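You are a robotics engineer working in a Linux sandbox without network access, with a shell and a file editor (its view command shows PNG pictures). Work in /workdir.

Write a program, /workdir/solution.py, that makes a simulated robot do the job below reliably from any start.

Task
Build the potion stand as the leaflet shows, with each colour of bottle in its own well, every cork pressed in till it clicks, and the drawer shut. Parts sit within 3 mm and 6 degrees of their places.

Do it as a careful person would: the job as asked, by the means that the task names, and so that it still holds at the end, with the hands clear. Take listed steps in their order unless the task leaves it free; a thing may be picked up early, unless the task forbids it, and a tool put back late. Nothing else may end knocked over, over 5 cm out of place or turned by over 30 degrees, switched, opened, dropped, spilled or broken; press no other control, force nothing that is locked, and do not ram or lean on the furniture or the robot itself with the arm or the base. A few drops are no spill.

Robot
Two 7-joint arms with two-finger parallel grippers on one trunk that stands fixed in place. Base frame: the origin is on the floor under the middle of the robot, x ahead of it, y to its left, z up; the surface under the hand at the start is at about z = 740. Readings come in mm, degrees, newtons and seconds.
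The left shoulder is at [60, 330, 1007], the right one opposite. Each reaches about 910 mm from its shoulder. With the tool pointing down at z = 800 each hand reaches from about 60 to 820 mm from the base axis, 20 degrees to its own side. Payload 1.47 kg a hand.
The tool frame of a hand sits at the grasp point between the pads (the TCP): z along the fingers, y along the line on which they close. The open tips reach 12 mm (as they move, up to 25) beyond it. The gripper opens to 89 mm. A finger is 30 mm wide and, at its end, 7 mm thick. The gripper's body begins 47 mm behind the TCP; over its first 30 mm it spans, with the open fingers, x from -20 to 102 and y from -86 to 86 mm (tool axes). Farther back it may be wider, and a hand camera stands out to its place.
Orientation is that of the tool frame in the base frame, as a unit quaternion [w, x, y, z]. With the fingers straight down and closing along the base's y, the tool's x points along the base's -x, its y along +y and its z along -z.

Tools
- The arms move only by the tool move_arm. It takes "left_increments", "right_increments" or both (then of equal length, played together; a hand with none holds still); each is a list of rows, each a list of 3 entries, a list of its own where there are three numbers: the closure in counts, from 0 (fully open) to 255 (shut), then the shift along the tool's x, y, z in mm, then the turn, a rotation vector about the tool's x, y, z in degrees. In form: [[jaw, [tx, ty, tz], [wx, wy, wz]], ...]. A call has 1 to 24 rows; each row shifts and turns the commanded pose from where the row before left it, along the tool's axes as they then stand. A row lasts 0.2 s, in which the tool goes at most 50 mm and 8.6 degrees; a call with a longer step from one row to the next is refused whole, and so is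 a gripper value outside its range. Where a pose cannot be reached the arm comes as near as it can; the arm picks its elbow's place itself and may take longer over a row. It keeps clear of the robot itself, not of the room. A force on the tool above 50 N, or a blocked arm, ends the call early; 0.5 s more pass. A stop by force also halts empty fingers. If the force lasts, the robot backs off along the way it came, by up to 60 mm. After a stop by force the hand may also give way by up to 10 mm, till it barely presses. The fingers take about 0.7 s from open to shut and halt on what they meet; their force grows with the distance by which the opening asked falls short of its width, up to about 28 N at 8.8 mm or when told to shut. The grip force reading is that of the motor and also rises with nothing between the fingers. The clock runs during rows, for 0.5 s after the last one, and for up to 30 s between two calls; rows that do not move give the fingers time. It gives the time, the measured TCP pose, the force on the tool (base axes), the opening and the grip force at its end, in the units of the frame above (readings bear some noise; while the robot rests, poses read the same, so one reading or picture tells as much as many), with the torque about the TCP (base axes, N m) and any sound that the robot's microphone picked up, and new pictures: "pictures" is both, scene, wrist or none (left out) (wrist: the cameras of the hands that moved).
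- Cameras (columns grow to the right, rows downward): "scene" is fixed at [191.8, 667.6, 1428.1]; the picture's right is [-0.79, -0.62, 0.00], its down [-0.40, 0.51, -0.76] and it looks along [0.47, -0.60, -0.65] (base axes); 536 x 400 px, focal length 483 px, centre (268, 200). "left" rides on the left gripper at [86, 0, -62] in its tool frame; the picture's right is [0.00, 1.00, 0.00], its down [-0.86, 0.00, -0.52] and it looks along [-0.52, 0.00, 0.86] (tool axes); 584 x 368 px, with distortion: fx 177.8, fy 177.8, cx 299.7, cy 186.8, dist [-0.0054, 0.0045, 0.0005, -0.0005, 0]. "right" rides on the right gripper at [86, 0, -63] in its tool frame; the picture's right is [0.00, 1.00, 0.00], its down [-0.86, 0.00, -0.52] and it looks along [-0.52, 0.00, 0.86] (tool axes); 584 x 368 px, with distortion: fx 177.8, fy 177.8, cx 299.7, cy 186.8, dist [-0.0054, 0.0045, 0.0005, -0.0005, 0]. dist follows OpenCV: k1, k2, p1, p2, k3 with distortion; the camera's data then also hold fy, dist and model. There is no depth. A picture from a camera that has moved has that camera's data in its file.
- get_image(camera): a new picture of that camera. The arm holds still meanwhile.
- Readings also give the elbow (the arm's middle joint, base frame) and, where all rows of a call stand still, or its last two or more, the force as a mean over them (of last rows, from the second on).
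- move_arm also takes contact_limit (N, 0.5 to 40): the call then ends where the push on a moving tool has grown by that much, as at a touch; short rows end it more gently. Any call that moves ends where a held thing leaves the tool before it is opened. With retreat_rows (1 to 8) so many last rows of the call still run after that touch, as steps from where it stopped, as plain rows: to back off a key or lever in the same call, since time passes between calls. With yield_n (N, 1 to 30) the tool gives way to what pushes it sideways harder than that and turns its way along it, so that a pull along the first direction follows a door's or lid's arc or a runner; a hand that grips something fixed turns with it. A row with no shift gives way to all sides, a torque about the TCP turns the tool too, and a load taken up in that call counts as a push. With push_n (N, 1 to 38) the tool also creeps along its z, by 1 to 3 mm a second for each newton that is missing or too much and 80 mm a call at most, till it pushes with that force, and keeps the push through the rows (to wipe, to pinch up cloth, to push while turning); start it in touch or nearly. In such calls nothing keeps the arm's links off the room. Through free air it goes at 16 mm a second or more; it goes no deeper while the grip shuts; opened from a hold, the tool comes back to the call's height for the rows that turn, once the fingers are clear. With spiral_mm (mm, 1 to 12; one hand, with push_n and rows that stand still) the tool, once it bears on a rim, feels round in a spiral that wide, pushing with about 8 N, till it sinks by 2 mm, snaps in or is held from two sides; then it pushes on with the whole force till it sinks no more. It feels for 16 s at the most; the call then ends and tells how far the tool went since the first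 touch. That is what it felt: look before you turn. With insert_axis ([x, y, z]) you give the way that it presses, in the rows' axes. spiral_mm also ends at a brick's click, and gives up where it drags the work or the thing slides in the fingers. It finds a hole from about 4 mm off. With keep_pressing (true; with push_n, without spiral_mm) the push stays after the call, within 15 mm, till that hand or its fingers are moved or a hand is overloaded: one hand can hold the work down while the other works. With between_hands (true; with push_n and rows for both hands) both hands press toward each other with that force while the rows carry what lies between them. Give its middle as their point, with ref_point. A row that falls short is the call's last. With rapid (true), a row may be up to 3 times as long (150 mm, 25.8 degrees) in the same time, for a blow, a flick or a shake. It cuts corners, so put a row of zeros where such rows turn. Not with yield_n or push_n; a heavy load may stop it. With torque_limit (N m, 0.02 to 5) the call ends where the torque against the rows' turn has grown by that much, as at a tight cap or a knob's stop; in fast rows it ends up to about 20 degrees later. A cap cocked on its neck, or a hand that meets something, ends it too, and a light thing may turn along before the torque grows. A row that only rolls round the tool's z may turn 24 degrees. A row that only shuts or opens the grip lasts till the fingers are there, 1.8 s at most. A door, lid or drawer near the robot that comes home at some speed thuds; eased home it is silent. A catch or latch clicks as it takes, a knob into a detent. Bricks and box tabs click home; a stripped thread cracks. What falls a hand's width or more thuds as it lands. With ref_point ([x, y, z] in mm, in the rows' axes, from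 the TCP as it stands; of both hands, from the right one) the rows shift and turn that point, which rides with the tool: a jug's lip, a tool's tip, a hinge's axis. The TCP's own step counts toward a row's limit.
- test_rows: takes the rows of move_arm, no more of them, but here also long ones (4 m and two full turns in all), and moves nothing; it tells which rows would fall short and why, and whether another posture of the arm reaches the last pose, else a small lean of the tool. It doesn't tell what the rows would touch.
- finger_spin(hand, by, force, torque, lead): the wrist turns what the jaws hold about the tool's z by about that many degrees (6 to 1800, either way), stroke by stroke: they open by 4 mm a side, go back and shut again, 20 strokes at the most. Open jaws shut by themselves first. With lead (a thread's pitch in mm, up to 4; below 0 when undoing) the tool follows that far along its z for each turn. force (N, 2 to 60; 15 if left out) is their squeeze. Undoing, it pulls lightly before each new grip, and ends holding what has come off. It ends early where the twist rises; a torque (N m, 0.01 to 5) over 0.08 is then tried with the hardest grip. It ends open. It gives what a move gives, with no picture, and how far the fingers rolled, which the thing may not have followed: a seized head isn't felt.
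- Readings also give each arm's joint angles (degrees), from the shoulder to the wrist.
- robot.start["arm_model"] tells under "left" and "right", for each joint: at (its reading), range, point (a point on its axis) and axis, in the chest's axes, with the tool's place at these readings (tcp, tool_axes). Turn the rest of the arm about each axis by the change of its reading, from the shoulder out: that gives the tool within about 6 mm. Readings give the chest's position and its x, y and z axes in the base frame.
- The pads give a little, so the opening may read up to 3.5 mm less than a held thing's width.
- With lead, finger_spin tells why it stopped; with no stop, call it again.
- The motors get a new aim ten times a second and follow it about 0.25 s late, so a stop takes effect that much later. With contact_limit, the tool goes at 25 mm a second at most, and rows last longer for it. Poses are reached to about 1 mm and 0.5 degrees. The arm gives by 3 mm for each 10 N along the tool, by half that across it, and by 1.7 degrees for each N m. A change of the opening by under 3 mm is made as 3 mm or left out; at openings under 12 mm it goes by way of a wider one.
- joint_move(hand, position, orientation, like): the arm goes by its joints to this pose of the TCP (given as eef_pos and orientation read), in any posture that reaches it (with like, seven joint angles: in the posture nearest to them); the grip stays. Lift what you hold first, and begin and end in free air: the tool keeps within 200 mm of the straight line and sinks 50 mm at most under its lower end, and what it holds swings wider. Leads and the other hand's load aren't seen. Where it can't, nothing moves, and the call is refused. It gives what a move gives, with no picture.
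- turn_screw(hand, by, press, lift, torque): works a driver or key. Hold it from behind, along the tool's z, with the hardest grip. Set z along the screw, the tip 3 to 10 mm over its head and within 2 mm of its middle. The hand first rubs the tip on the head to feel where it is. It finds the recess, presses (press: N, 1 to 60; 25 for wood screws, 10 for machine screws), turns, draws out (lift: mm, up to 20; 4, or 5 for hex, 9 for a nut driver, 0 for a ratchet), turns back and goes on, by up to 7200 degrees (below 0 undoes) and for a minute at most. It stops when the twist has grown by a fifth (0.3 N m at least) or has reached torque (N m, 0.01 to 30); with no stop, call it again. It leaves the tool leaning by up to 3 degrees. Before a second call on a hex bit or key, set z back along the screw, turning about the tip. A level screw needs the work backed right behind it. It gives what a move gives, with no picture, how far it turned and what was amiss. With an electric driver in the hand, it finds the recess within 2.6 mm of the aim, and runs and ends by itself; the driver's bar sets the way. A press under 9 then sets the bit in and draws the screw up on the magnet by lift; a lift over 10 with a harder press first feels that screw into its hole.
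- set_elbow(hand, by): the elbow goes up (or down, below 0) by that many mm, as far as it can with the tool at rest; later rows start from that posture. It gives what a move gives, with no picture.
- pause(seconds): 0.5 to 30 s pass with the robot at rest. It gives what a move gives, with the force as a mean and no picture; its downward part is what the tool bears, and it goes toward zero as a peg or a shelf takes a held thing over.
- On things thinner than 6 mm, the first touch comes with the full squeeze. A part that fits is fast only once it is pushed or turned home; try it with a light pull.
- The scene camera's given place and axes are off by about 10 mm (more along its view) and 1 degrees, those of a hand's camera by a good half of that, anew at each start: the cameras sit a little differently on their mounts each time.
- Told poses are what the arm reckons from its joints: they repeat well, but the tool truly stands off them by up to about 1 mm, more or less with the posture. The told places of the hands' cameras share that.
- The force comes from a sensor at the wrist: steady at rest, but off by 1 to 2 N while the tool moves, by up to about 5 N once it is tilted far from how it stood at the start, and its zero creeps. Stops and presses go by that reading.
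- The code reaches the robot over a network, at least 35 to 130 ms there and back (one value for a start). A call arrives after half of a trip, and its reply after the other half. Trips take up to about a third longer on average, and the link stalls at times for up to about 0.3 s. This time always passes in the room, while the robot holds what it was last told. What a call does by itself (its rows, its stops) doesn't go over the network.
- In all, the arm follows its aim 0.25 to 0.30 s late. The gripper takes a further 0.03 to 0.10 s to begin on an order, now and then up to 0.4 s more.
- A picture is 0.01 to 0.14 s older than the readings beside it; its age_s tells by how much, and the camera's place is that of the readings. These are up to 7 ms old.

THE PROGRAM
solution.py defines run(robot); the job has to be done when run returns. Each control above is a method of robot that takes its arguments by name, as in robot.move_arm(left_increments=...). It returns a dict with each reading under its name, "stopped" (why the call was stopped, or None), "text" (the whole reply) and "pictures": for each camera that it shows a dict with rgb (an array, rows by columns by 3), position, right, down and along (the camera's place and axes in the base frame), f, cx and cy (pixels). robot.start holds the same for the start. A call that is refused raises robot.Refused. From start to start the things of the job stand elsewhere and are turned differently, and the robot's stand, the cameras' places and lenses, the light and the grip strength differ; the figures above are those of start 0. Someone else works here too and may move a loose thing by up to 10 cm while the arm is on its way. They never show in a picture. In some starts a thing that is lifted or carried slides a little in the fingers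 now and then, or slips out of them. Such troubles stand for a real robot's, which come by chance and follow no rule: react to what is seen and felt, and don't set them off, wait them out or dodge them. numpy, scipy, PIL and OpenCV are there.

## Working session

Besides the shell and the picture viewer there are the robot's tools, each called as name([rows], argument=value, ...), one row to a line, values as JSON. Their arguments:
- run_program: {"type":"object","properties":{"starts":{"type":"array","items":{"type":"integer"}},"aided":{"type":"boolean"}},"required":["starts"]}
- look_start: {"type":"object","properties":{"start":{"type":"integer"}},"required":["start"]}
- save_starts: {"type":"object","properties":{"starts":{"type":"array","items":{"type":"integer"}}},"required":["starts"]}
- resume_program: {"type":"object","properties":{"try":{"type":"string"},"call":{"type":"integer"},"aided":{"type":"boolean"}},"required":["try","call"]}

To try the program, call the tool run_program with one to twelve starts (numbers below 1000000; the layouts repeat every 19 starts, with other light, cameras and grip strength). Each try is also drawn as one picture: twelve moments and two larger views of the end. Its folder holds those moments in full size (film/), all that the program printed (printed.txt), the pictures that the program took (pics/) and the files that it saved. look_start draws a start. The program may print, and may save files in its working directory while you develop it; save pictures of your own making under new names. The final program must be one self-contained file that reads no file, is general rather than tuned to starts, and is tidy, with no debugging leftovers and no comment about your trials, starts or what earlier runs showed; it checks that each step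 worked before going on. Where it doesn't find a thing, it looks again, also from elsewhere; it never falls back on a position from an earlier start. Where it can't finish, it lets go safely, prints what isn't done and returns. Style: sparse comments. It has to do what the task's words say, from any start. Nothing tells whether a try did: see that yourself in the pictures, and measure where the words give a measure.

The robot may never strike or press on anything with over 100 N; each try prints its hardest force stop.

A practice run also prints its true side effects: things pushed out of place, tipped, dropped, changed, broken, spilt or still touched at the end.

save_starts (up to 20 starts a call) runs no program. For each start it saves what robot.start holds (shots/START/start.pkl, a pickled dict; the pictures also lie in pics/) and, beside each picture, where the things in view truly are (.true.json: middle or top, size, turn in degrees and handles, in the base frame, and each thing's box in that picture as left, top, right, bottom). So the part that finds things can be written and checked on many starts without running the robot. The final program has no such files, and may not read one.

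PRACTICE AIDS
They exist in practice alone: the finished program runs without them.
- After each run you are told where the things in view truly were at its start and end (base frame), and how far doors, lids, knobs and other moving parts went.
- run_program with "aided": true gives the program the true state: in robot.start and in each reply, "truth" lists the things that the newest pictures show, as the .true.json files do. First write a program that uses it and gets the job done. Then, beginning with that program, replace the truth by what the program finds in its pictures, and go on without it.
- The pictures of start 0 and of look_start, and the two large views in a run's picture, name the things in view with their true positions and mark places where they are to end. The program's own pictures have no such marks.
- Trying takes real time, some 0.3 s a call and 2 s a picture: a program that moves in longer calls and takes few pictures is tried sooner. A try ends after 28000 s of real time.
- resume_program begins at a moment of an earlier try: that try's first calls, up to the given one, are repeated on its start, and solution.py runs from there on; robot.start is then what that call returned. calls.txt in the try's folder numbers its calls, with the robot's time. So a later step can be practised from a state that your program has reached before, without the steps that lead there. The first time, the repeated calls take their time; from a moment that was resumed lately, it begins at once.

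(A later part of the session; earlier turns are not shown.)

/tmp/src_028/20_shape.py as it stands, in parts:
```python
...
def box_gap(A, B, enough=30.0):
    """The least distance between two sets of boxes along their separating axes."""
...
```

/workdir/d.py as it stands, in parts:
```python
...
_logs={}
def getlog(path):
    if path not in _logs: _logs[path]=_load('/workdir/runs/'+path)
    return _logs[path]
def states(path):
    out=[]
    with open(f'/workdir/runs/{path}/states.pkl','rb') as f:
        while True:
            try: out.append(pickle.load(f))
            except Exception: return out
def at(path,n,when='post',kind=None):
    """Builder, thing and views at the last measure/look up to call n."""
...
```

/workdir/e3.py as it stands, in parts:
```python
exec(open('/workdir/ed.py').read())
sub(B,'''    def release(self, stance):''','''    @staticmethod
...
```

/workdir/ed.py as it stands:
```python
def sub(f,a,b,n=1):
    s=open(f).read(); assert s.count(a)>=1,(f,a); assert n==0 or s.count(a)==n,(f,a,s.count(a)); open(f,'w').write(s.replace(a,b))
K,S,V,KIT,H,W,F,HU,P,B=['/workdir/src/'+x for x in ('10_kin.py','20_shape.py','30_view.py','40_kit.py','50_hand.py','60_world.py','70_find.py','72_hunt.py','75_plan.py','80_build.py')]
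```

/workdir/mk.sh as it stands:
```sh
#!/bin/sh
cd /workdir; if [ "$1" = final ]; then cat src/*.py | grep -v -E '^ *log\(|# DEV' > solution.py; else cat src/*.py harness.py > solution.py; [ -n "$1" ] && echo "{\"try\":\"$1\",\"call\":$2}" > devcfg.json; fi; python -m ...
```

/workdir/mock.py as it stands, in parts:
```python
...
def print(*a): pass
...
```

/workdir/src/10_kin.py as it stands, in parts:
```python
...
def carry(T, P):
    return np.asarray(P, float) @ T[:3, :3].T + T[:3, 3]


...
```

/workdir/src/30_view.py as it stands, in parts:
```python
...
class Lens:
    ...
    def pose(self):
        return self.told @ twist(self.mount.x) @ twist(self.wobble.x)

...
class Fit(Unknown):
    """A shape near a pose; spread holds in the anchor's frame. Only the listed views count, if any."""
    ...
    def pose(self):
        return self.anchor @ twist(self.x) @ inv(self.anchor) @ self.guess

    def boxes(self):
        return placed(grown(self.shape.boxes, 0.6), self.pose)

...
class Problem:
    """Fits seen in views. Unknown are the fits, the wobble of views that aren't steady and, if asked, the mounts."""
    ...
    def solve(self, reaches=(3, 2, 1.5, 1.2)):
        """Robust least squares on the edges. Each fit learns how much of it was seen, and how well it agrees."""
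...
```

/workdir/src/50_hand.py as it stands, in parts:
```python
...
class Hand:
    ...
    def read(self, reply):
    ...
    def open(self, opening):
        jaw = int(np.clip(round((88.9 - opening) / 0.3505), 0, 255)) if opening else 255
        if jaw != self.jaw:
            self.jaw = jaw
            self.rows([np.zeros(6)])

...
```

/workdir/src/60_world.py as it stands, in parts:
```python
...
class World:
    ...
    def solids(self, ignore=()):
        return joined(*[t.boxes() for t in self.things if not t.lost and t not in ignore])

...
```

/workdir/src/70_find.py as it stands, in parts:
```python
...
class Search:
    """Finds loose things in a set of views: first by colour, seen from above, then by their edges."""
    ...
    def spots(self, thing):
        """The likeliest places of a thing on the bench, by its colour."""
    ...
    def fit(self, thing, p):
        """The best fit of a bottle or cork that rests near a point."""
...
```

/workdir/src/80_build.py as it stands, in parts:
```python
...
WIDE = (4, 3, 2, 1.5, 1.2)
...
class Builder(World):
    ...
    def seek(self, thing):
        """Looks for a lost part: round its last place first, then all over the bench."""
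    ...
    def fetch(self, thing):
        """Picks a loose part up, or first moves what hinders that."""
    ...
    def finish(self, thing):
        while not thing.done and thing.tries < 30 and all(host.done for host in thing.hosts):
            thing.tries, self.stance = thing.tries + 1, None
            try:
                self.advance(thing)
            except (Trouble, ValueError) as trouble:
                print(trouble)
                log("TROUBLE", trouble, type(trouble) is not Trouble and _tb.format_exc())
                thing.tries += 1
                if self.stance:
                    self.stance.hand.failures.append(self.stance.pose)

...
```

run_program(starts=[38,39,40,41,42,43,44,45])

```text
start 38: the program ran to its end; ended at 814 s after 578 calls; force stops 0; side effects: none; picture: runs/029_start38/film.png
truly, at the start (base frame, mm): potion stand base middle [675.0, 23.0, 757.0], turned -87.0 degrees; stepped side middle [698.0, 159.0, 830.0], turned 3.0 degrees; stepped side middle [711.0, -110.0, 830.0], turned 3.0 degrees; three-well shelf middle [542.0, -244.0, 760.0], turned -87.0 degrees; two-well shelf middle [617.0, -240.0, 760.0], turned -87.0 degrees; potions sign middle [767.0, -228.0, 766.0], turned -87.0 degrees; herb drawer middle [520.0, -57.0, 762.0], turned 59.0 degrees; potion bottle middle [580.0, 221.0, 769.0], turned 6.0 degrees; potion bottle middle [767.0, 275.0, 769.0], turned -134.0 degrees; potion bottle middle [639.0, 241.0, 769.0], turned -83.0 degrees; potion bottle middle [428.0, 313.0, 751.0], turned 98.0 degrees; potion bottle middle [500.0, 190.0, 769.0], turned 74.0 degrees; cork middle [738.0, 208.0, 753.0], turned 105.0 degrees; cork middle [611.0, 398.0, 747.0], turned 108.0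 degrees; cork middle [700.0, 394.0, 748.0], turned 38.0 degrees; cork middle [467.0, 356.0, 753.0], turned -101.0 degrees
truly, at the end (base frame, mm): potion stand base middle [675.0, 23.0, 757.0], turned -87.0 degrees; stepped side middle [672.0, 85.0, 836.0], turned 3.0 degrees; stepped side middle [678.0, -39.0, 836.0], turned 3.0 degrees; three-well shelf middle [647.0, 21.0, 799.0], turned -87.0 degrees; two-well shelf middle [689.0, 24.0, 839.0], turned -87.0 degrees; potions sign middle [718.0, 25.0, 917.0], turned -87.0 degrees; herb drawer middle [641.0, 21.0, 776.0], turned -87.0 degrees; potion bottle middle [646.0, 57.0, 821.0], turned -87.0 degrees; potion bottle middle [647.0, 21.0, 821.0], turned -125.0 degrees; potion bottle middle [649.0, -15.0, 821.0], turned 22.0 degrees; potion bottle middle [687.0, 44.0, 861.0], turned -148.0 degrees; potion bottle middle [690.0, 4.0, 861.0], turned 39.0 degrees; cork middle [739.0, 209.0, 754.0], turned 21.0 degrees; cork middle [611.0, 398.0, 747.0], turned 108.0 degrees; cork middle [700.0, 395.0, 748.0], turned 30.0 degrees; cork middle [468.0, 356.0, 754.0], turned -14.0 degrees
[409 581s] the pink bottle isn't where it was
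Traceback (most recent call last):
  File "solution.py", line 2326, in run
    try: _run(TAPE)
         ~~~~^^^^^^
  File "solution.py", line 2247, in run
    builder.build()
    ~~~~~~~~~~~~~^^
  File "solution.py", line 2232, in build
    self.finish(thing)
    ~~~~~~~~~~~^^^^^^^
  File "solution.py", line 2220, in finish
    self.advance(thing)
    ~~~~~~~~~~~~^^^^^^^
  File "solution.py", line 2163, in advance
    missing = [t for t in self.parts if t.lost and t.pose is not None] or [thing] * thing.lost
                                                                          ~~~~~~~~^~~~~~~~~~~~
TypeError: can't multiply sequence by non-int of type 'numpy.bool'

[578 814s] real time 1001.04 cpu 119.99

start 39: the program ran to its end; ended at 809 s after 565 calls; force stops 0; side effects: none; picture: runs/029_start39/film.png
truly, at the start (base frame, mm): potion stand base middle [578.0, -104.0, 757.0], turned -88.0 degrees; stepped side middle [603.0, 32.0, 830.0], turned 2.0 degrees; stepped side middle [612.0, -238.0, 830.0], turned 2.0 degrees; three-well shelf middle [442.0, -369.0, 760.0], turned -88.0 degrees; two-well shelf middle [517.0, -366.0, 760.0], turned -88.0 degrees; potions sign middle [667.0, -356.0, 766.0], turned -88.0 degrees; herb drawer middle [592.0, -358.0, 762.0], turned -88.0 degrees; potion bottle middle [643.0, 208.0, 769.0], turned 179.0 degrees; potion bottle middle [538.0, 78.0, 769.0], turned -100.0 degrees; potion bottle middle [375.0, 215.0, 769.0], turned 54.0 degrees; potion bottle middle [550.0, 239.0, 769.0], turned 75.0 degrees; potion bottle middle [389.0, 54.0, 769.0], turned -112.0 degrees; cork middle [448.0, 163.0, 753.0], turned 129.0 degrees; cork middle [479.0, 3.0, 753.0], turned -4.0 degrees; cork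 middle [354.0, 263.0, 747.0], turned -66.0 degrees; cork middle [501.0, 136.0, 753.0], turned 77.0 degrees
truly, at the end (base frame, mm): potion stand base middle [578.0, -104.0, 757.0], turned -88.0 degrees; stepped side middle [576.0, -41.0, 836.0], turned 2.0 degrees; stepped side middle [580.0, -166.0, 836.0], turned 2.0 degrees; three-well shelf middle [550.0, -104.0, 799.0], turned -88.0 degrees; two-well shelf middle [592.0, -103.0, 839.0], turned -88.0 degrees; potions sign middle [621.0, -102.0, 917.0], turned -88.0 degrees; herb drawer middle [544.0, -104.0, 776.0], turned -88.0 degrees; potion bottle middle [549.0, -68.0, 821.0], turned -158.0 degrees; potion bottle middle [550.0, -105.0, 821.0], turned -176.0 degrees; potion bottle middle [552.0, -140.0, 821.0], turned -5.0 degrees; potion bottle middle [592.0, -83.0, 861.0], turned 20.0 degrees; potion bottle middle [593.0, -123.0, 861.0], turned -92.0 degrees; cork middle [479.0, 2.0, 754.0], turned -94.0 degrees; cork middle [440.0, -77.0, 754.0], turned -85.0 degrees
[503 714s] the blue bottle isn't where it was
Traceback (most recent call last):
  File "solution.py", line 2326, in run
    try: _run(TAPE)
         ~~~~^^^^^^
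  File "solution.py", line 2247, in run
    builder.build()
    ~~~~~~~~~~~~~^^
  File "solution.py", line 2232, in build
    self.finish(thing)
    ~~~~~~~~~~~^^^^^^^
  File "solution.py", line 2220, in finish
    self.advance(thing)
    ~~~~~~~~~~~~^^^^^^^
  File "solution.py", line 2163, in advance
    missing = [t for t in self.parts if t.lost and t.pose is not None] or [thing] * thing.lost
                                                                          ~~~~~~~~^~~~~~~~~~~~
TypeError: can't multiply sequence by non-int of type 'numpy.bool'

[565 810s] real time 1008.33 cpu 133.68

start 40: the program ran to its end; ended at 851 s after 605 calls; force stops 0; side effects: none; picture: runs/029_start40/film.png
truly, at the start (base frame, mm): potion stand base middle [480.0, -121.0, 757.0], turned -89.0 degrees; stepped side middle [506.0, 15.0, 830.0], turned 1.0 degrees; stepped side middle [513.0, -255.0, 830.0], turned 1.0 degrees; three-well shelf middle [341.0, -384.0, 760.0], turned -89.0 degrees; two-well shelf middle [416.0, -382.0, 760.0], turned -89.0 degrees; potions sign middle [566.0, -374.0, 766.0], turned -89.0 degrees; herb drawer middle [491.0, -375.0, 762.0], turned -89.0 degrees; potion bottle middle [397.0, 12.0, 769.0], turned 151.0 degrees; potion bottle middle [283.0, 161.0, 769.0], turned -64.0 degrees; potion bottle middle [247.0, 22.0, 751.0], turned -91.0 degrees; potion bottle middle [312.0, 267.0, 763.0], turned 169.0 degrees; potion bottle middle [284.0, 220.0, 769.0], turned -146.0 degrees; cork middle [413.0, 223.0, 753.0], turned -11.0 degrees; cork middle [501.0, 169.0, 753.0], turned 61.0 degrees; cork middle [366.0, 117.0, 753.0], turned -151.0 degrees; cork middle [589.0, 141.0, 753.0], turned 46.0 degrees
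truly, at the end (base frame, mm): potion stand base middle [480.0, -121.0, 757.0], turned -89.0 degrees; stepped side middle [479.0, -59.0, 836.0], turned 1.0 degrees; stepped side middle [481.0, -183.0, 836.0], turned 1.0 degrees; three-well shelf middle [452.0, -122.0, 799.0], turned -89.0 degrees; two-well shelf middle [494.0, -120.0, 839.0], turned -89.0 degrees; potions sign middle [522.0, -120.0, 917.0], turned -89.0 degrees; herb drawer middle [446.0, -121.0, 776.0], turned -89.0 degrees; potion bottle middle [451.0, -85.0, 821.0], turned 149.0 degrees; potion bottle middle [452.0, -122.0, 821.0], turned 180.0 degrees; potion bottle middle [452.0, -158.0, 821.0], turned 128.0 degrees; potion bottle middle [494.0, -100.0, 861.0], turned 88.0 degrees; potion bottle middle [495.0, -140.0, 861.0], turned 162.0 degrees; cork middle [413.0, 221.0, 754.0], turned -101.0 degrees; cork middle [502.0, 168.0, 754.0], turned -29.0 degrees; cork middle [367.0, 116.0, 754.0], turned -62.0 degrees; cork middle [589.0, 140.0, 754.0], turned -43.0 degrees
[427 600s] the green bottle isn't where it was
Traceback (most recent call last):
  File "solution.py", line 2326, in run
    try: _run(TAPE)
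         ~~~~^^^^^^
  File "solution.py", line 2247, in run
    builder.build()
    ~~~~~~~~~~~~~^^
  File "solution.py", line 2232, in build
    self.finish(thing)
    ~~~~~~~~~~~^^^^^^^
  File "solution.py", line 2220, in finish
    self.advance(thing)
    ~~~~~~~~~~~~^^^^^^^
  File "solution.py", line 2163, in advance
    missing = [t for t in self.parts if t.lost and t.pose is not None] or [thing] * thing.lost
                                                                          ~~~~~~~~^~~~~~~~~~~~
TypeError: can't multiply sequence by non-int of type 'numpy.bool'

[605 851s] real time 976.24 cpu 112.18

start 41: the program ran to its end; ended at 796 s after 572 calls; force stops 0; side effects: none; picture: runs/029_start41/film.png
truly, at the start (base frame, mm): potion stand base middle [508.0, 25.0, 757.0], turned -94.0 degrees; stepped side middle [548.0, 157.0, 830.0], turned -4.0 degrees; stepped side middle [527.0, -112.0, 830.0], turned -4.0 degrees; three-well shelf middle [343.0, -223.0, 760.0], turned -94.0 degrees; two-well shelf middle [418.0, -229.0, 760.0], turned -94.0 degrees; potions sign middle [567.0, -235.0, 766.0], turned -94.0 degrees; herb drawer middle [493.0, -229.0, 762.0], turned -94.0 degrees; potion bottle middle [469.0, 424.0, 751.0], turned -7.0 degrees; potion bottle middle [454.0, 281.0, 769.0], turned 134.0 degrees; potion bottle middle [597.0, 217.0, 769.0], turned -163.0 degrees; potion bottle middle [388.0, 378.0, 769.0], turned 135.0 degrees; potion bottle middle [477.0, 216.0, 769.0], turned -43.0 degrees; cork middle [424.0, 191.0, 753.0], turned -2.0 degrees; cork middle [338.0, 297.0, 753.0], turned 16.0 degrees; cork middle [378.0, 317.0, 753.0], turned 90.0 degrees; cork middle [595.0, 355.0, 753.0], turned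 -42.0 degrees
truly, at the end (base frame, mm): potion stand base middle [507.0, 25.0, 757.0], turned -95.0 degrees; stepped side middle [512.0, 87.0, 836.0], turned -4.0 degrees; stepped side middle [503.0, -37.0, 836.0], turned -4.0 degrees; three-well shelf middle [480.0, 27.0, 799.0], turned -94.0 degrees; two-well shelf middle [521.0, 24.0, 839.0], turned -94.0 degrees; potions sign middle [550.0, 22.0, 917.0], turned -95.0 degrees; herb drawer middle [473.0, 27.0, 776.0], turned -95.0 degrees; potion bottle middle [483.0, 64.0, 821.0], turned -156.0 degrees; potion bottle middle [480.0, 27.0, 821.0], turned -73.0 degrees; potion bottle middle [478.0, -9.0, 821.0], turned -48.0 degrees; potion bottle middle [522.0, 44.0, 861.0], turned -64.0 degrees; potion bottle middle [520.0, 4.0, 861.0], turned 73.0 degrees; cork middle [424.0, 191.0, 754.0], turned -2.0 degrees; cork middle [338.0, 297.0, 754.0], turned 17.0 degrees; cork middle [377.0, 317.0, 754.0], turned 90.0 degrees; cork middle [595.0, 355.0, 754.0], turned -41.0 degrees
[506 701s] the blue bottle isn't where it was
Traceback (most recent call last):
  File "solution.py", line 2326, in run
    try: _run(TAPE)
         ~~~~^^^^^^
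  File "solution.py", line 2247, in run
    builder.build()
    ~~~~~~~~~~~~~^^
  File "solution.py", line 2232, in build
    self.finish(thing)
    ~~~~~~~~~~~^^^^^^^
  File "solution.py", line 2220, in finish
    self.advance(thing)
    ~~~~~~~~~~~~^^^^^^^
  File "solution.py", line 2163, in advance
    missing = [t for t in self.parts if t.lost and t.pose is not None] or [thing] * thing.lost
                                                                          ~~~~~~~~^~~~~~~~~~~~
TypeError: can't multiply sequence by non-int of type 'numpy.bool'

[572 796s] real time 955.75 cpu 106.13

start 42: the program ran to its end; ended at 1772 s after 1225 calls; force stops 0; side effects: none; picture: runs/029_start42/film.png
truly, at the start (base frame, mm): potion stand base middle [632.0, 23.0, 757.0], turned -90.0 degrees; stepped side middle [662.0, 158.0, 830.0], turned 0.0 degrees; stepped side middle [663.0, -112.0, 830.0], turned 0.0 degrees; three-well shelf middle [488.0, -237.0, 760.0], turned -90.0 degrees; two-well shelf middle [563.0, -237.0, 760.0], turned -90.0 degrees; potions sign middle [713.0, -232.0, 766.0], turned -90.0 degrees; herb drawer middle [638.0, -232.0, 762.0], turned -90.0 degrees; potion bottle middle [438.0, 344.0, 769.0], turned -179.0 degrees; potion bottle middle [720.0, 216.0, 769.0], turned -12.0 degrees; potion bottle middle [570.0, 416.0, 751.0], turned 176.0 degrees; potion bottle middle [449.0, 186.0, 769.0], turned -175.0 degrees; potion bottle middle [557.0, 145.0, 769.0], turned 36.0 degrees; cork middle [505.0, 357.0, 753.0], turned -61.0 degrees; cork middle [438.0, 147.0, 753.0], turned -66.0 degrees; cork middle [700.0, 404.0, 747.0], turned 59.0 degrees; cork middle [492.0, 237.0, 753.0], turned -17.0 degrees
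truly, at the end (base frame, mm): potion stand base middle [636.0, 22.0, 757.0], turned -90.0 degrees; stepped side middle [636.0, 84.0, 836.0], turned 0.0 degrees; stepped side middle [636.0, -40.0, 836.0], turned 0.0 degrees; three-well shelf middle [609.0, 22.0, 799.0], turned -90.0 degrees; two-well shelf middle [651.0, 22.0, 839.0], turned -90.0 degrees; potions sign middle [679.0, 23.0, 917.0], turned -90.0 degrees; herb drawer middle [602.0, 22.0, 776.0], turned -90.0 degrees; potion bottle middle [609.0, 58.0, 821.0], turned 37.0 degrees; potion bottle middle [609.0, 22.0, 821.0], turned 29.0 degrees; potion bottle middle [609.0, -13.0, 821.0], turned 107.0 degrees; potion bottle middle [651.0, 42.0, 861.0], turned 81.0 degrees; potion bottle middle [651.0, 2.0, 861.0], turned 37.0 degrees; cork middle [609.0, 22.0, 847.0], turned -144.0 degrees; cork middle [651.0, 2.0, 887.0], turned -157.0 degrees; cork middle [609.0, -13.0, 847.0], turned 106.0 degrees; cork middle [651.0, 42.0, 887.0], turned -46.0 degrees
[558 775s] the cork of the yellow bottle isn't where it was
[907 1242s] the cork of the blue bottle isn't to be found
[1019 1428s] the cork of the blue bottle isn't to be found
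[1225 1772s] The potion stand is built.
[1225 1772s] real time 1992.09 cpu 297.47

start 43: the program ran to its end; ended at 876 s after 588 calls; force stops 0; side effects: none; picture: runs/029_start43/film.png
truly, at the start (base frame, mm): potion stand base middle [529.0, 72.0, 757.0], turned -91.0 degrees; stepped side middle [561.0, 207.0, 830.0], turned -1.0 degrees; stepped side middle [556.0, -63.0, 830.0], turned -1.0 degrees; three-well shelf middle [378.0, -185.0, 760.0], turned -91.0 degrees; two-well shelf middle [453.0, -186.0, 760.0], turned -91.0 degrees; potions sign middle [603.0, -184.0, 766.0], turned -91.0 degrees; herb drawer middle [520.0, -143.0, 762.0], turned -95.0 degrees; potion bottle middle [453.0, 195.0, 769.0], turned -25.0 degrees; potion bottle middle [414.0, 283.0, 769.0], turned -132.0 degrees; potion bottle middle [542.0, 335.0, 769.0], turned 174.0 degrees; potion bottle middle [567.0, 390.0, 769.0], turned -99.0 degrees; potion bottle middle [376.0, 428.0, 769.0], turned -162.0 degrees; cork middle [338.0, 257.0, 753.0], turned 35.0 degrees; cork middle [497.0, 249.0, 753.0], turned -14.0 degrees; cork middle [638.0, 391.0, 754.0], turned -85.0 degrees; cork middle [578.0, 442.0, 750.0], turned 69.0 degrees
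truly, at the end (base frame, mm): potion stand base middle [530.0, 73.0, 757.0], turned -91.0 degrees; stepped side middle [532.0, 135.0, 836.0], turned -1.0 degrees; stepped side middle [529.0, 10.0, 836.0], turned -1.0 degrees; three-well shelf middle [503.0, 73.0, 799.0], turned -91.0 degrees; two-well shelf middle [545.0, 72.0, 839.0], turned -91.0 degrees; potions sign middle [573.0, 72.0, 917.0], turned -91.0 degrees; herb drawer middle [496.0, 74.0, 776.0], turned -91.0 degrees; potion bottle middle [504.0, 109.0, 821.0], turned -108.0 degrees; potion bottle middle [503.0, 73.0, 821.0], turned 82.0 degrees; potion bottle middle [502.0, 37.0, 821.0], turned -75.0 degrees; potion bottle middle [546.0, 92.0, 861.0], turned -36.0 degrees; potion bottle middle [545.0, 52.0, 861.0], turned 8.0 degrees; cork middle [338.0, 257.0, 753.0], turned 35.0 degrees; cork middle [497.0, 249.0, 754.0], turned -14.0 degrees; cork middle [638.0, 391.0, 754.0], turned -85.0 degrees; cork middle [578.0, 442.0, 750.0], turned 69.0 degrees
[517 764s] the blue bottle isn't where it was
Traceback (most recent call last):
  File "solution.py", line 2326, in run
    try: _run(TAPE)
         ~~~~^^^^^^
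  File "solution.py", line 2247, in run
    builder.build()
    ~~~~~~~~~~~~~^^
  File "solution.py", line 2232, in build
    self.finish(thing)
    ~~~~~~~~~~~^^^^^^^
  File "solution.py", line 2220, in finish
    self.advance(thing)
    ~~~~~~~~~~~~^^^^^^^
  File "solution.py", line 2163, in advance
    missing = [t for t in self.parts if t.lost and t.pose is not None] or [thing] * thing.lost
                                                                          ~~~~~~~~^~~~~~~~~~~~
TypeError: can't multiply sequence by non-int of type 'numpy.bool'

[588 876s] real time 1065.82 cpu 127.41

start 44: the program ran to its end; ended at 1461 s after 1019 calls; force stops 0; side effects: none; picture: runs/029_start44/film.png
truly, at the start (base frame, mm): potion stand base middle [611.0, -65.0, 757.0], turned -91.0 degrees; stepped side middle [643.0, 70.0, 830.0], turned -1.0 degrees; stepped side middle [639.0, -200.0, 830.0], turned -1.0 degrees; three-well shelf middle [462.0, -323.0, 760.0], turned -91.0 degrees; two-well shelf middle [537.0, -324.0, 760.0], turned -91.0 degrees; potions sign middle [687.0, -321.0, 766.0], turned -91.0 degrees; herb drawer middle [433.0, -61.0, 762.0], turned 127.0 degrees; potion bottle middle [563.0, 325.0, 752.0], turned 1.0 degrees; potion bottle middle [691.0, 108.0, 769.0], turned 143.0 degrees; potion bottle middle [745.0, 179.0, 769.0], turned 17.0 degrees; potion bottle middle [546.0, 186.0, 769.0], turned 16.0 degrees; potion bottle middle [675.0, 284.0, 769.0], turned 76.0 degrees; cork middle [541.0, 58.0, 753.0], turned -156.0 degrees; cork middle [432.0, 50.0, 753.0], turned 15.0 degrees; cork middle [398.0, 295.0, 747.0], turned -160.0 degrees; cork middle [608.0, 274.0, 753.0], turned -37.0 degrees
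truly, at the end (base frame, mm): potion stand base middle [613.0, -64.0, 757.0], turned -91.0 degrees; stepped side middle [614.0, -2.0, 836.0], turned -1.0 degrees; stepped side middle [612.0, -126.0, 836.0], turned -1.0 degrees; three-well shelf middle [585.0, -63.0, 799.0], turned -91.0 degrees; two-well shelf middle [627.0, -64.0, 839.0], turned -91.0 degrees; potions sign middle [656.0, -65.0, 917.0], turned -91.0 degrees; herb drawer middle [579.0, -64.0, 776.0], turned -91.0 degrees; potion bottle middle [586.0, -27.0, 821.0], turned -52.0 degrees; potion bottle middle [586.0, -63.0, 821.0], turned 180.0 degrees; potion bottle middle [585.0, -99.0, 821.0], turned 71.0 degrees; potion bottle middle [628.0, -44.0, 861.0], turned 96.0 degrees; potion bottle middle [628.0, -84.0, 861.0], turned 34.0 degrees; cork middle [585.0, -99.0, 847.0], turned 162.0 degrees; cork middle [628.0, -44.0, 887.0], turned -172.0 degrees; cork middle [586.0, -63.0, 847.0], turned 48.0 degrees; cork middle [586.0, -27.0, 847.0], turned 152.0 degrees
[747 1063s] the cork of the pink bottle isn't where it was
[885 1269s] the cork of the red bottle isn't where it was
[1019 1461s] The potion stand is built.
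[1019 1461s] real time 1705.53 cpu 184.92

start 45: the program ran to its end; ended at 1227 s after 882 calls; force stops 0; side effects: none; picture: runs/029_start45/film.png
truly, at the start (base frame, mm): potion stand base middle [664.0, -57.0, 757.0], turned -91.0 degrees; stepped side middle [697.0, 77.0, 830.0], turned -1.0 degrees; stepped side middle [690.0, -193.0, 830.0], turned -1.0 degrees; three-well shelf middle [512.0, -313.0, 760.0], turned -91.0 degrees; two-well shelf middle [587.0, -315.0, 760.0], turned -91.0 degrees; potions sign middle [737.0, -314.0, 766.0], turned -91.0 degrees; herb drawer middle [662.0, -312.0, 762.0], turned -91.0 degrees; potion bottle middle [622.0, 156.0, 769.0], turned 142.0 degrees; potion bottle middle [793.0, 270.0, 769.0], turned -11.0 degrees; potion bottle middle [526.0, 128.0, 769.0], turned -114.0 degrees; potion bottle middle [519.0, 332.0, 751.0], turned -4.0 degrees; potion bottle middle [734.0, 278.0, 769.0], turned -57.0 degrees; cork middle [433.0, 231.0, 747.0], turned 154.0 degrees; cork middle [753.0, 43.0, 753.0], turned -28.0 degrees; cork middle [606.0, 79.0, 753.0], turned -146.0 degrees; cork middle [742.0, 141.0, 753.0], turned -2.0 degrees
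truly, at the end (base frame, mm): potion stand base middle [666.0, -56.0, 757.0], turned -91.0 degrees; stepped side middle [668.0, 6.0, 836.0], turned -1.0 degrees; stepped side middle [665.0, -118.0, 836.0], turned -1.0 degrees; three-well shelf middle [639.0, -55.0, 799.0], turned -91.0 degrees; two-well shelf middle [681.0, -56.0, 839.0], turned -91.0 degrees; potions sign middle [709.0, -57.0, 917.0], turned -92.0 degrees; herb drawer middle [632.0, -55.0, 776.0], turned -91.0 degrees; potion bottle middle [640.0, -19.0, 821.0], turned 65.0 degrees; potion bottle middle [639.0, -55.0, 821.0], turned -34.0 degrees; potion bottle middle [638.0, -91.0, 821.0], turned -136.0 degrees; potion bottle middle [681.0, -36.0, 861.0], turned -109.0 degrees; potion bottle middle [681.0, -76.0, 861.0], turned -51.0 degrees; cork middle [681.0, -36.0, 887.0], turned 143.0 degrees; cork middle [638.0, -91.0, 847.0], turned -104.0 degrees; cork middle [640.0, -19.0, 847.0], turned 130.0 degrees; cork middle [639.0, -55.0, 847.0], turned 163.0 degrees
[882 1227s] The potion stand is built.
[882 1227s] real time 1444.12 cpu 138.62
```

```bash
cd /workdir && cat > e4.py <<'EOF'
exec(open('/workdir/ed.py').read())
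sub(B,'''        missing = [t for t in self.parts if t.lost and t.pose is not None] or [thing] * thing.lost
        return self.seek(missing[0]) if missing else self.fetch(thing)
''','''        missing = next((t for t in self.parts if t.lost and t.pose is not None), thing)
        return self.seek(missing) if missing.lost else self.fetch(thing)
''')
sub(B,'''except (Trouble, ValueError) as trouble:''','''except Exception as trouble:''')
EOF
python e4.py; ./mk.sh; cat tr.sh; grep -n -E "found|confirm|TROUBLE|pick|hunt|set down|stock" runs/029_start42/trace.txt | cut -c1-150
```

```text
#!/bin/sh
# tr.sh RUN [from-call] [to-call] : compact trace
awk -v a=${2:-0} -v b=${3:-99999} '{n=substr($1,2)+0} n>=a && n<=b' /workdir/runs/$1/trace.txt | sed -E 's/ +/ /g; s/\[ /[/g; s/ \]/]/g; s/-0\. /0 /g; s/-0\.\]/0]/g; s/([0-9])\. /\1 /g; s/([0-9])\.\]/\1]/g' | cut -c1-170
2:[90 122s] stock [0.84, 0.83, 0.74, 0.84, 0.88, 0.84, 0.74] [633.   22.6 746.5]
3:[90 122s] hunt [ 645.2 -232.2  746.6] [-0.  0.  1.] 0.8 1267.6 626.41
4:[90 122s] found drawer [ 645.2 -232.2  746.6] [-0.  0.  1.] 0.8
5:[90 122s] found yellow bottle [449.8 186.  746.4] [ 0. -0.  1.] 0.64
6:[90 122s] found pink bottle [558.2 144.2 746.5] [-0.  0.  1.] 0.64
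7:[90 122s] found green bottle [721.  215.7 747.1] [-0. -0.  1.] 0.71
8:[90 122s] found red bottle [438.8 343.4 746.3] [0. 0. 1.] 0.72
9:[90 122s] found blue bottle [569.1 392.7 753.5] [ 0.1  1.  -0.1] 0.62
10:[90 122s] found cork of the yellow bottle [493.5 238.3 753.5] [-0.3 -1.  -0. ] 0.55
11:[90 122s] found cork of the pink bottle [504.3 355.3 753.5] [ 0.9  0.5 -0. ] 0.58
12:[90 122s] found cork of the green bottle [461.3  95.2 754. ] [ 1.  -0.1 -0.1] 0.54
13:[90 122s] found cork of the red bottle [440.6 148.  753.1] [-0.9 -0.4 -0. ] 0.53
14:[90 122s] pick left side l tilt25 az-0 cam-0.4 room8.0 +16
15:[99 165s] confirm 0.82 164 [ 1.7 -0.   0.3  0.1 -0.2  0.2]
41:[146 219s] pick right side r tilt25 az-0 cam-0.4 room8.0 +16
42:[153 229s] confirm 0.65 220 [-1.   1.3 -0.  -0.1  0.1 -0.6]
59:[188 269s] pick three-well shelf r tilt0 az-25 cam0.0 room4.7 +16
60:[197 283s] confirm 0.93 228 [-0.3  0.6 -0.   0.2  0.  -0. ]
77:[228 328s] pick two-well shelf r tilt1 az-8 cam0.0 room4.4 +16
78:[233 336s] confirm 0.93 204 [-0.4  0.9 -0.2  0.1  0.1 -0. ]
95:[259 368s] pick sign r tilt12 az89 cam-0.2 room8.0 +16
96:[264 376s] confirm 0.86 123 [ 0.2  0.9 -0.1 -0.   0.3  0. ]
115:[300 424s] pick drawer r tilt1 az-10 cam0.0 room7.1 +16
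116:[305 431s] confirm 0.8 264 [-0.1  1.1 -0.1  0.3  0.5  0.2]
135:[346 488s] pick yellow bottle l tilt21 az103 cam-0.4 room7.7 +16
136:[355 502s] confirm 0.68 88 [-0.4  0.9  0.2 -0.2  0.1  0.4]
153:[385 537s] pick pink bottle r tilt45 az38 cam0.7 room8.0 +16
154:[396 555s] confirm 0.52 84 [-1.5  1.6 -0.   0.2  0.1  0.1]
169:[424 590s] pick green bottle l tilt45 az-22 cam0.7 room8.0 +16
170:[430 600s] confirm 0.7 86 [ 0.8  0.  -0.2 -0.6 -0.5 -0.2]
188:[468 652s] pick red bottle l tilt45 az103 cam0.7 room8.0 +16
189:[473 660s] confirm 0.71 84 [-0.3  0.7 -0.1  0.8  0.  -0.3]
208:[510 707s] pick blue bottle l tilt45 az-95 cam0.7 room2.1 +16
209:[518 721s] confirm 0.75 65 [-0.3  0.6 -0.2 -0.   0.  -0.3]
226:[549 762s] pick cork of the yellow bottle l tilt45 az74 cam0.7 room1.4 +16
227:[558 775s] confirm 0.06 36 [ 0.1 -0.7 -0.  -0.   0.   0.3]
228:[558 775s] confirm 0.47 24 [ 26.3 -13.    0.    0.   -0.   -3.2]
229:[558 775s] TROUBLE the cork of the yellow bottle isn't where it was False
230:[581 806s] found cork of the red bottle [572.5 181.1 753.8] [-0.9  0.4 -0.1] 0.62
231:[581 806s] pick cork of the yellow bottle l tilt45 az-22 cam0.7 room1.6 +16
232:[586 814s] confirm 0.51 36 [ 0.3 -0.1 -0.  -0.  -0.  -0.9]
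254:[629 866s] pick cork of the pink bottle r tilt30 az24 cam-0.5 room1.4 +16
256:[640 886s] confirm 0.68 35 [ 0.   0.7  0.1  0.  -0.   0. ]
279:[692 954s] pick cork of the green bottle l tilt30 az-150 cam-0.5 room1.4 +16
280:[700 965s] confirm 0.74 35 [-2.  -0.   0.3 -0.  -0.  -1.5]
303:[748 1024s] pick cork of the red bottle l tilt30 az176 cam0.5 room1.1 +16
304:[752 1028s] confirm 0.52 37 [-0.  -0.2 -0.  -0.  -0.  -0.1]
327:[907 1242s] hunt [ 421.2 -173.2  764.1] [ 0.9 -0.   0.4] 0.48 25.49 0.76
328:[907 1242s] hunt [542.5 312.7 751.9] [-0.6 -0.  -0.8] 0.32 50.07 -inf
329:[907 1242s] TROUBLE the cork of the blue bottle isn't to be found False
330:[1019 1428s] hunt [ 416.3 -185.1  773.9] [ 0.9 -0.   0.4] 0.49 26.59 0.97
331:[1019 1428s] hunt [544.5 312.9 751.8] [-0.3  0.1 -1. ] 0.34 32.43 -inf
332:[1019 1428s] TROUBLE the cork of the blue bottle isn't to be found False
333:[1131 1616s] found cork of the blue bottle [699.3 403.8 747.7] [ 0.9 -0.5  0. ] 0.48
334:[1131 1616s] pick cork of the blue bottle l tilt0 az149 cam-0.0 room1.1 +16
335:[1136 1640s] confirm 0.53 32 [ 0.1  1.3  0.  -0.  -0.   0. ]
337:[1140 1645s] set down l tilt0 az45 cam-0.0 room1.8 +9 [548.2 164.1 753.8]
338:[1158 1671s] found cork of the blue bottle [549.  163.2 753.5] [-0.6 -0.8 -0. ] 0.52
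339:[1158 1671s] pick cork of the blue bottle r tilt45 az51 cam0.7 room1.4 +16
340:[1168 1688s] confirm 0.46 36 [-0.7 -0.3 -0.   0.   0.  -1.2]
341:[1168 1688s] confirm 0.59 36 [-3.   2.2 -0.  -0.   0.  -4.9]
```

```bash
cd /workdir && cat dev.py | head -60; cat t63.py
```

```text
import glob,pickle,json,time,sys
for _f in sorted(glob.glob('/workdir/src/*.py')): exec(compile(open(_f).read(),_f,'exec'))
np.set_printoptions(precision=2,suppress=True,linewidth=170)
def draw(view,items,scale=3,crop=True,gamma=0.7,others=None,reach=1.5,pad=25,flip=True):
    im=(255*(np.clip(view.image,0,255)/255)**gamma).astype(np.uint8)[:,:,::-1]
    im=cv2.resize(im,None,fx=scale,fy=scale,interpolation=cv2.INTER_CUBIC); U=[]
    for k,(sh,T) in enumerate(items):
        o=joined(*[placed(grown(s.boxes,.6),t) for j,(s,t) in enumerate(items) if j!=k],*([] if others is None else [others]))
        P,uv,n,b,l=view.outline(sh,T,o)
        if not len(P): continue
        off,st=view.edges(uv,n,b,reach); U.append(uv)
        for p,a,s in zip(uv,off,st):
            cv2.circle(im,tuple(np.rint(((p+.5)*scale-.5)*16).astype(int)),16 if scale>2 else 10,(0,255,0) if s>.2 and abs(a)<.5 else (0,255,255) if s>.2 else (0,0,255),-1,cv2.LINE_AA,4)
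    if crop and U:
        U=np.concatenate(U); a=(np.maximum(U.min(0)-pad,0)*scale).astype(int); b=((U.max(0)+pad)*scale).astype(int); im=im[a[1]:b[1],a[0]:b[0]]
    return np.ascontiguousarray(im[::-1,::-1] if flip and view.size[0]==584 else im)
def pack(ims,W=1900,name='/workdir/v/a.png'):
    out=np.zeros((9000,W,3),np.uint8); x=y=h=0
    for im in ims:
        im=im[:,:W]
        if x+im.shape[1]>W: x=0;y+=h+4;h=0
        out[y:y+im.shape[0],x:x+im.shape[1]]=im; x+=im.shape[1]+4; h=max(h,im.shape[0])
    cv2.imwrite(name,out[:y+h])
def label(im,t): cv2.putText(im,str(t),(3,14),0,0.5,(0,0,255),1); return im
exec(open('d.py').read())
ims=[]
for c in sys.argv[2:]:
    run,n,name=c.split(':'); b,_,V=at(run,int(n),'post','look'); th=[t for t in b.things if t.name.startswith(name)][0]
    f=Fit(th.shape,th.pose,[1.5,1.5,.4,.5,.5,3]); V[0].wobble=Unknown([.3,.3,.3,.05,.05,.05]); Problem(V,[f],grown(b.solids([th]),1)).solve()
    _bi.print(c,f.support,f.seen,f.x)
    ims.append(label(draw(V[0],[(th.shape,f.pose)],scale=int(sys.argv[1]),others=b.solids([th]),pad=25),n))
    ims.append(label(draw(V[0],[],scale=1),n))
pack(ims,1500)
```

```bash
cd /workdir && rm -f v/a.png && OMP_NUM_THREADS=1 python t63.py 5 "029_start42:586:cork of the yellow" "029_start42:752:cork of the red" "029_start42:1136:cork of the blue"
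```

```text
029_start42:586:cork of the yellow 0.511161267885867 36.760293599641116 [ 0.31 -0.13 -0.05 -0.   -0.01 -0.95]
029_start42:752:cork of the red 0.5189942486480336 37.39852960063199 [-0.04 -0.21 -0.04 -0.   -0.04 -0.11]
029_start42:1136:cork of the blue 0.5294708086626444 32.035196451941516 [ 0.07  1.31  0.04 -0.   -0.01  0.04]
```

View /workdir/v/a.png

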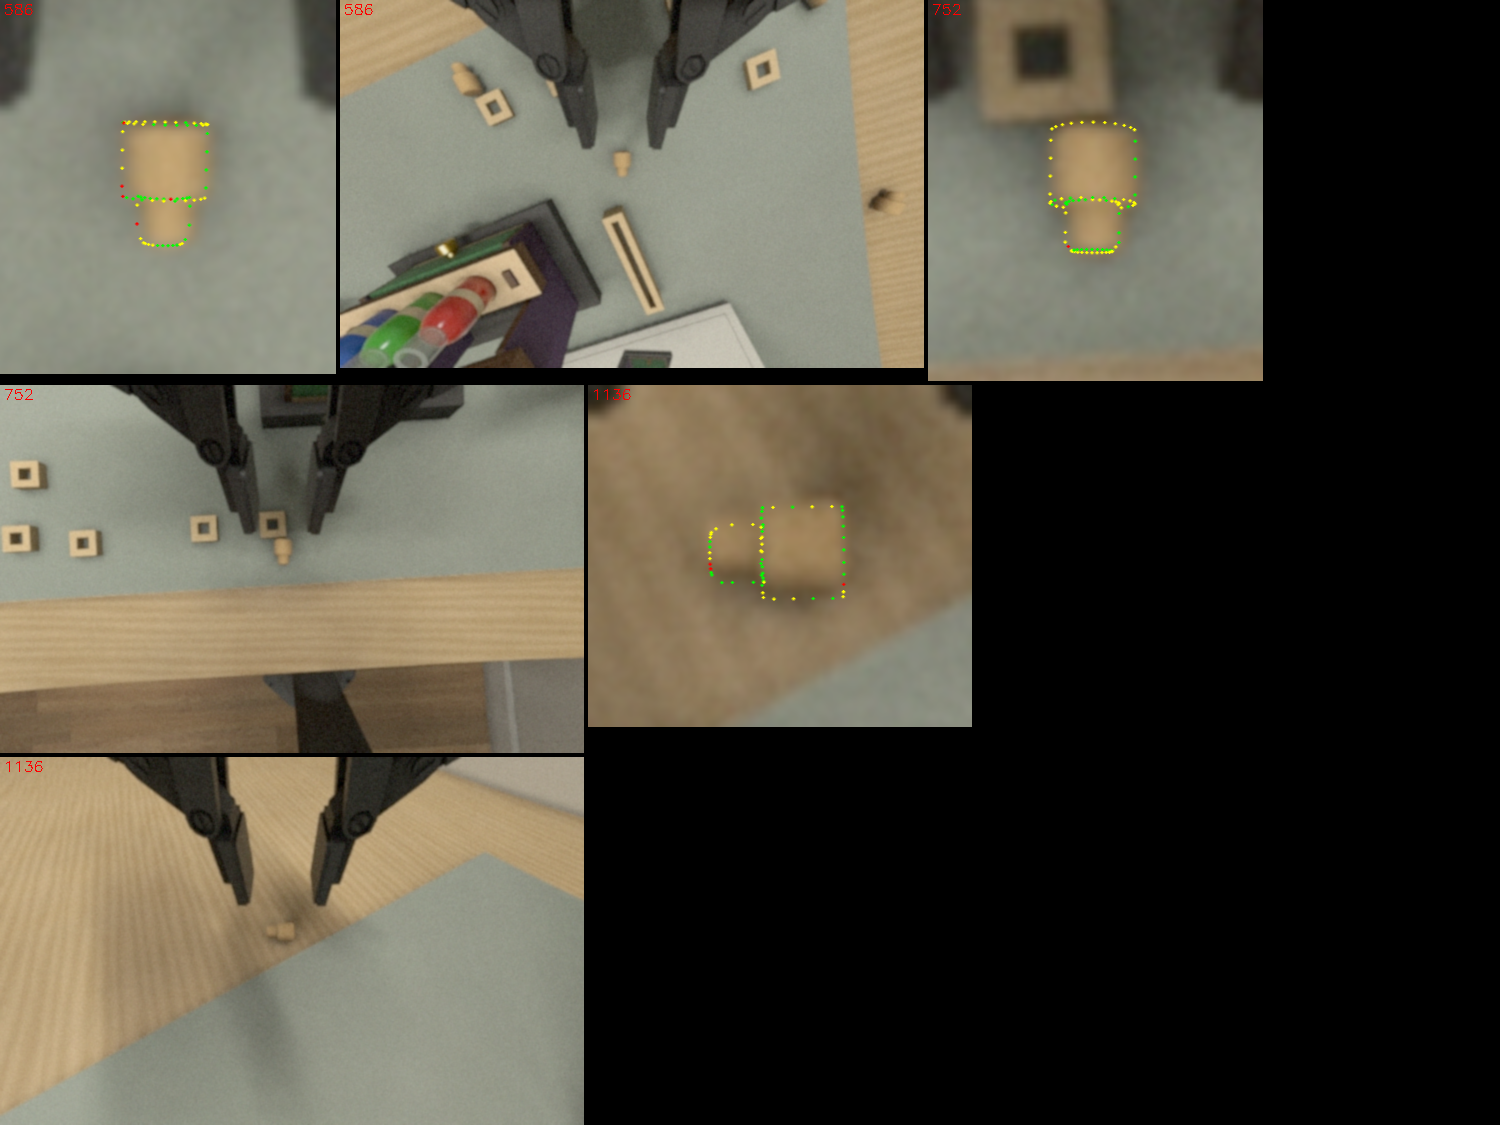

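```bash
cd /workdir && cat > t68.py <<'EOF'
exec(open('/workdir/d.py').read())
import glob,re
def stockviews(run):
    n0=int(re.search(r'\[(\d+) \d+s\] stock',open(f'runs/{run}/trace.txt').read()).group(1))
    SS=states(run); ns=[s['n'] for s in SS if s['kind']=='look' and s['n']<=n0]; n1=[s['n'] for s in SS if s['n']>n0][0]
    b,_,_=at(run,n1,'pre'); V=[]
    L=getlog(run)
    for n in ns:
        _,_,v=at(run,n,'post','look'); v[0].mount=getattr(b,L[n][1]['camera']).mount; V.append(v[0])
    known=b.things[:7]
    Problem(V,[Fit(t.shape,t.pose,[.1]*3+[.02]*3) for t in known]).solve(WIDE)
    return b,V
if __name__=='__main__':
  for p in sorted(glob.glob('runs/02[5679]_*'))[int(sys.argv[1])::2]:
    run=p[5:]
    try: b,V=stockviews(run)
    except Exception as e: _bi.print(run,'ERR',e); continue
    true=[c.pose[:3,3] for c in b.corks if c.pose is not None]
    for c in b.corks: c.lost=True
    S=Search(b,V,carry(b.board.pose,(-30,20,0)),430); T=[];F=[]
    for heat,q in S.spots(b.corks[0]):
        f=S.fit(b.corks[0],q)
        if f is None or box_gap(f.boxes(),b.solids())<-3.1: continue
        d=min(np.linalg.norm(f.pose[:3,3]-t) for t in true)
        (T if d<12 else F).append(f'{heat*100:.0f}/{f.support*100:.0f}'+('s' if f.seen<30 else '')+('' if d<12 or f.support<.4 else str(f.pose[:2,3].round())))
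    _bi.print(run,len(true),'T',*T,'F',*F,flush=True); _logs.clear()
EOF
(OMP_NUM_THREADS=1 timeout 560 python t68.py 0 > o1.txt 2>&1 &  OMP_NUM_THREADS=1 timeout 560 python t68.py 1 > o2.txt 2>&1; wait); cat o1.txt o2.txt | cut -c1-170
```

```text
025_start1 5 T 79/59 79/64 79/70 76/67 57/49 F 37/44s[ 902. -235.]
025_start12 5 T 79/67 78/63 76/73 75/73 67/70 F 40/41[ 255. -247.] 33/22
025_start14 5 T 77/68 77/67 75/68 74/73 73/70 F 42/31 34/26
025_start9 5 T 79/62 79/65 75/65 75/57 48/50 F 36/31 29/30 27/22 27/42s[295. 334.]
026_start24 5 T 77/63 77/60 64/55 51/64 49/59 F 44/32 34/31
026_start32 5 T 80/71 65/68 53/63 46/64 43/64 F 33/11 29/21
026_start35 5 T 79/65 79/63 75/57 67/70 58/63 49/63 F 30/11 28/29
026_start37 5 T 80/65 80/72 77/64 69/70 68/61 F 42/19 31/22 31/36 31/13
027_start21 5 T 81/66 79/70 79/69 70/65 69/62 F 30/33s
027_start25 5 T 79/70 77/67 71/66 64/58 51/56 F 41/24
027_start27 5 T 79/60 79/69 79/65 78/61 72/69 F 34/27 33/40
027_start52 5 T 80/68 78/72 76/74 70/73 69/76 F 49/22 46/25 44/39 36/16
029_start39 5 T 79/59 78/62 78/62 77/53 45/53 F 57/16 38/24 36/33 33/15 32/20 31/37
029_start41 5 T 78/69 76/74 74/67 71/71 67/69 F 41/42[233. 339.]
029_start43 5 T 77/62 75/61 61/58 53/60 49/58 F 45/26 44/43[203.  -5.] 37/48[ 201. -101.] 36/29 35/20 31/29 31/31
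029_start45 5 T 81/65 78/65 78/73 45/67 43/62 F 34/28 34/19 33/32
025_start11 5 T 80/68 80/64 79/71 63/59 62/63 F 42/27
025_start13 5 T 80/65 66/67 54/56 50/58 44/50 F 35/16
025_start15 5 T 75/68 61/60 50/55 47/52 43/56 F 55/41[ 228. -127.] 47/31 46/30
026_start22 5 T 78/60 76/62 74/60 71/72 65/57 F 33/26 32/21 30/35
026_start28 5 T 80/68 80/70 76/70 76/63 51/58 49/47 F 32/13 28/23 28/33
026_start33 5 T 77/61 76/60 74/64 73/60 71/57 F 37/14 33/28 32/18 32/16
026_start36 5 T 80/63 80/66 78/73 71/70 66/66 F 56/16 44/33 41/26 38/19 37/27
027_start19 5 T 77/70 65/66 63/62 52/62 46/62 F 48/22
027_start23 5 T 82/74 75/65 72/66 65/68 50/62 F 43/41[244. 276.] 30/13 30/10 29/35s
027_start26 5 T 78/57 78/62 77/59 45/55 42/63 F 41/43[454. -24.] 37/33 35/36
027_start29 5 T 80/62 77/62 75/61 69/65 56/58 F 42/29 37/13
029_start38 5 T 74/65 67/61 61/65 47/60 45/64 F
029_start40 5 T 81/66 79/73 78/65 68/66 66/60 F 36/46s[ 803. -243.]
029_start42 4 T 82/55 74/54 72/58 65/53 F 57/41[699. 406.] 35/21 33/23 32/27s
029_start44 5 T 77/62 75/59 71/58 64/52 44/54 F 43/29
```

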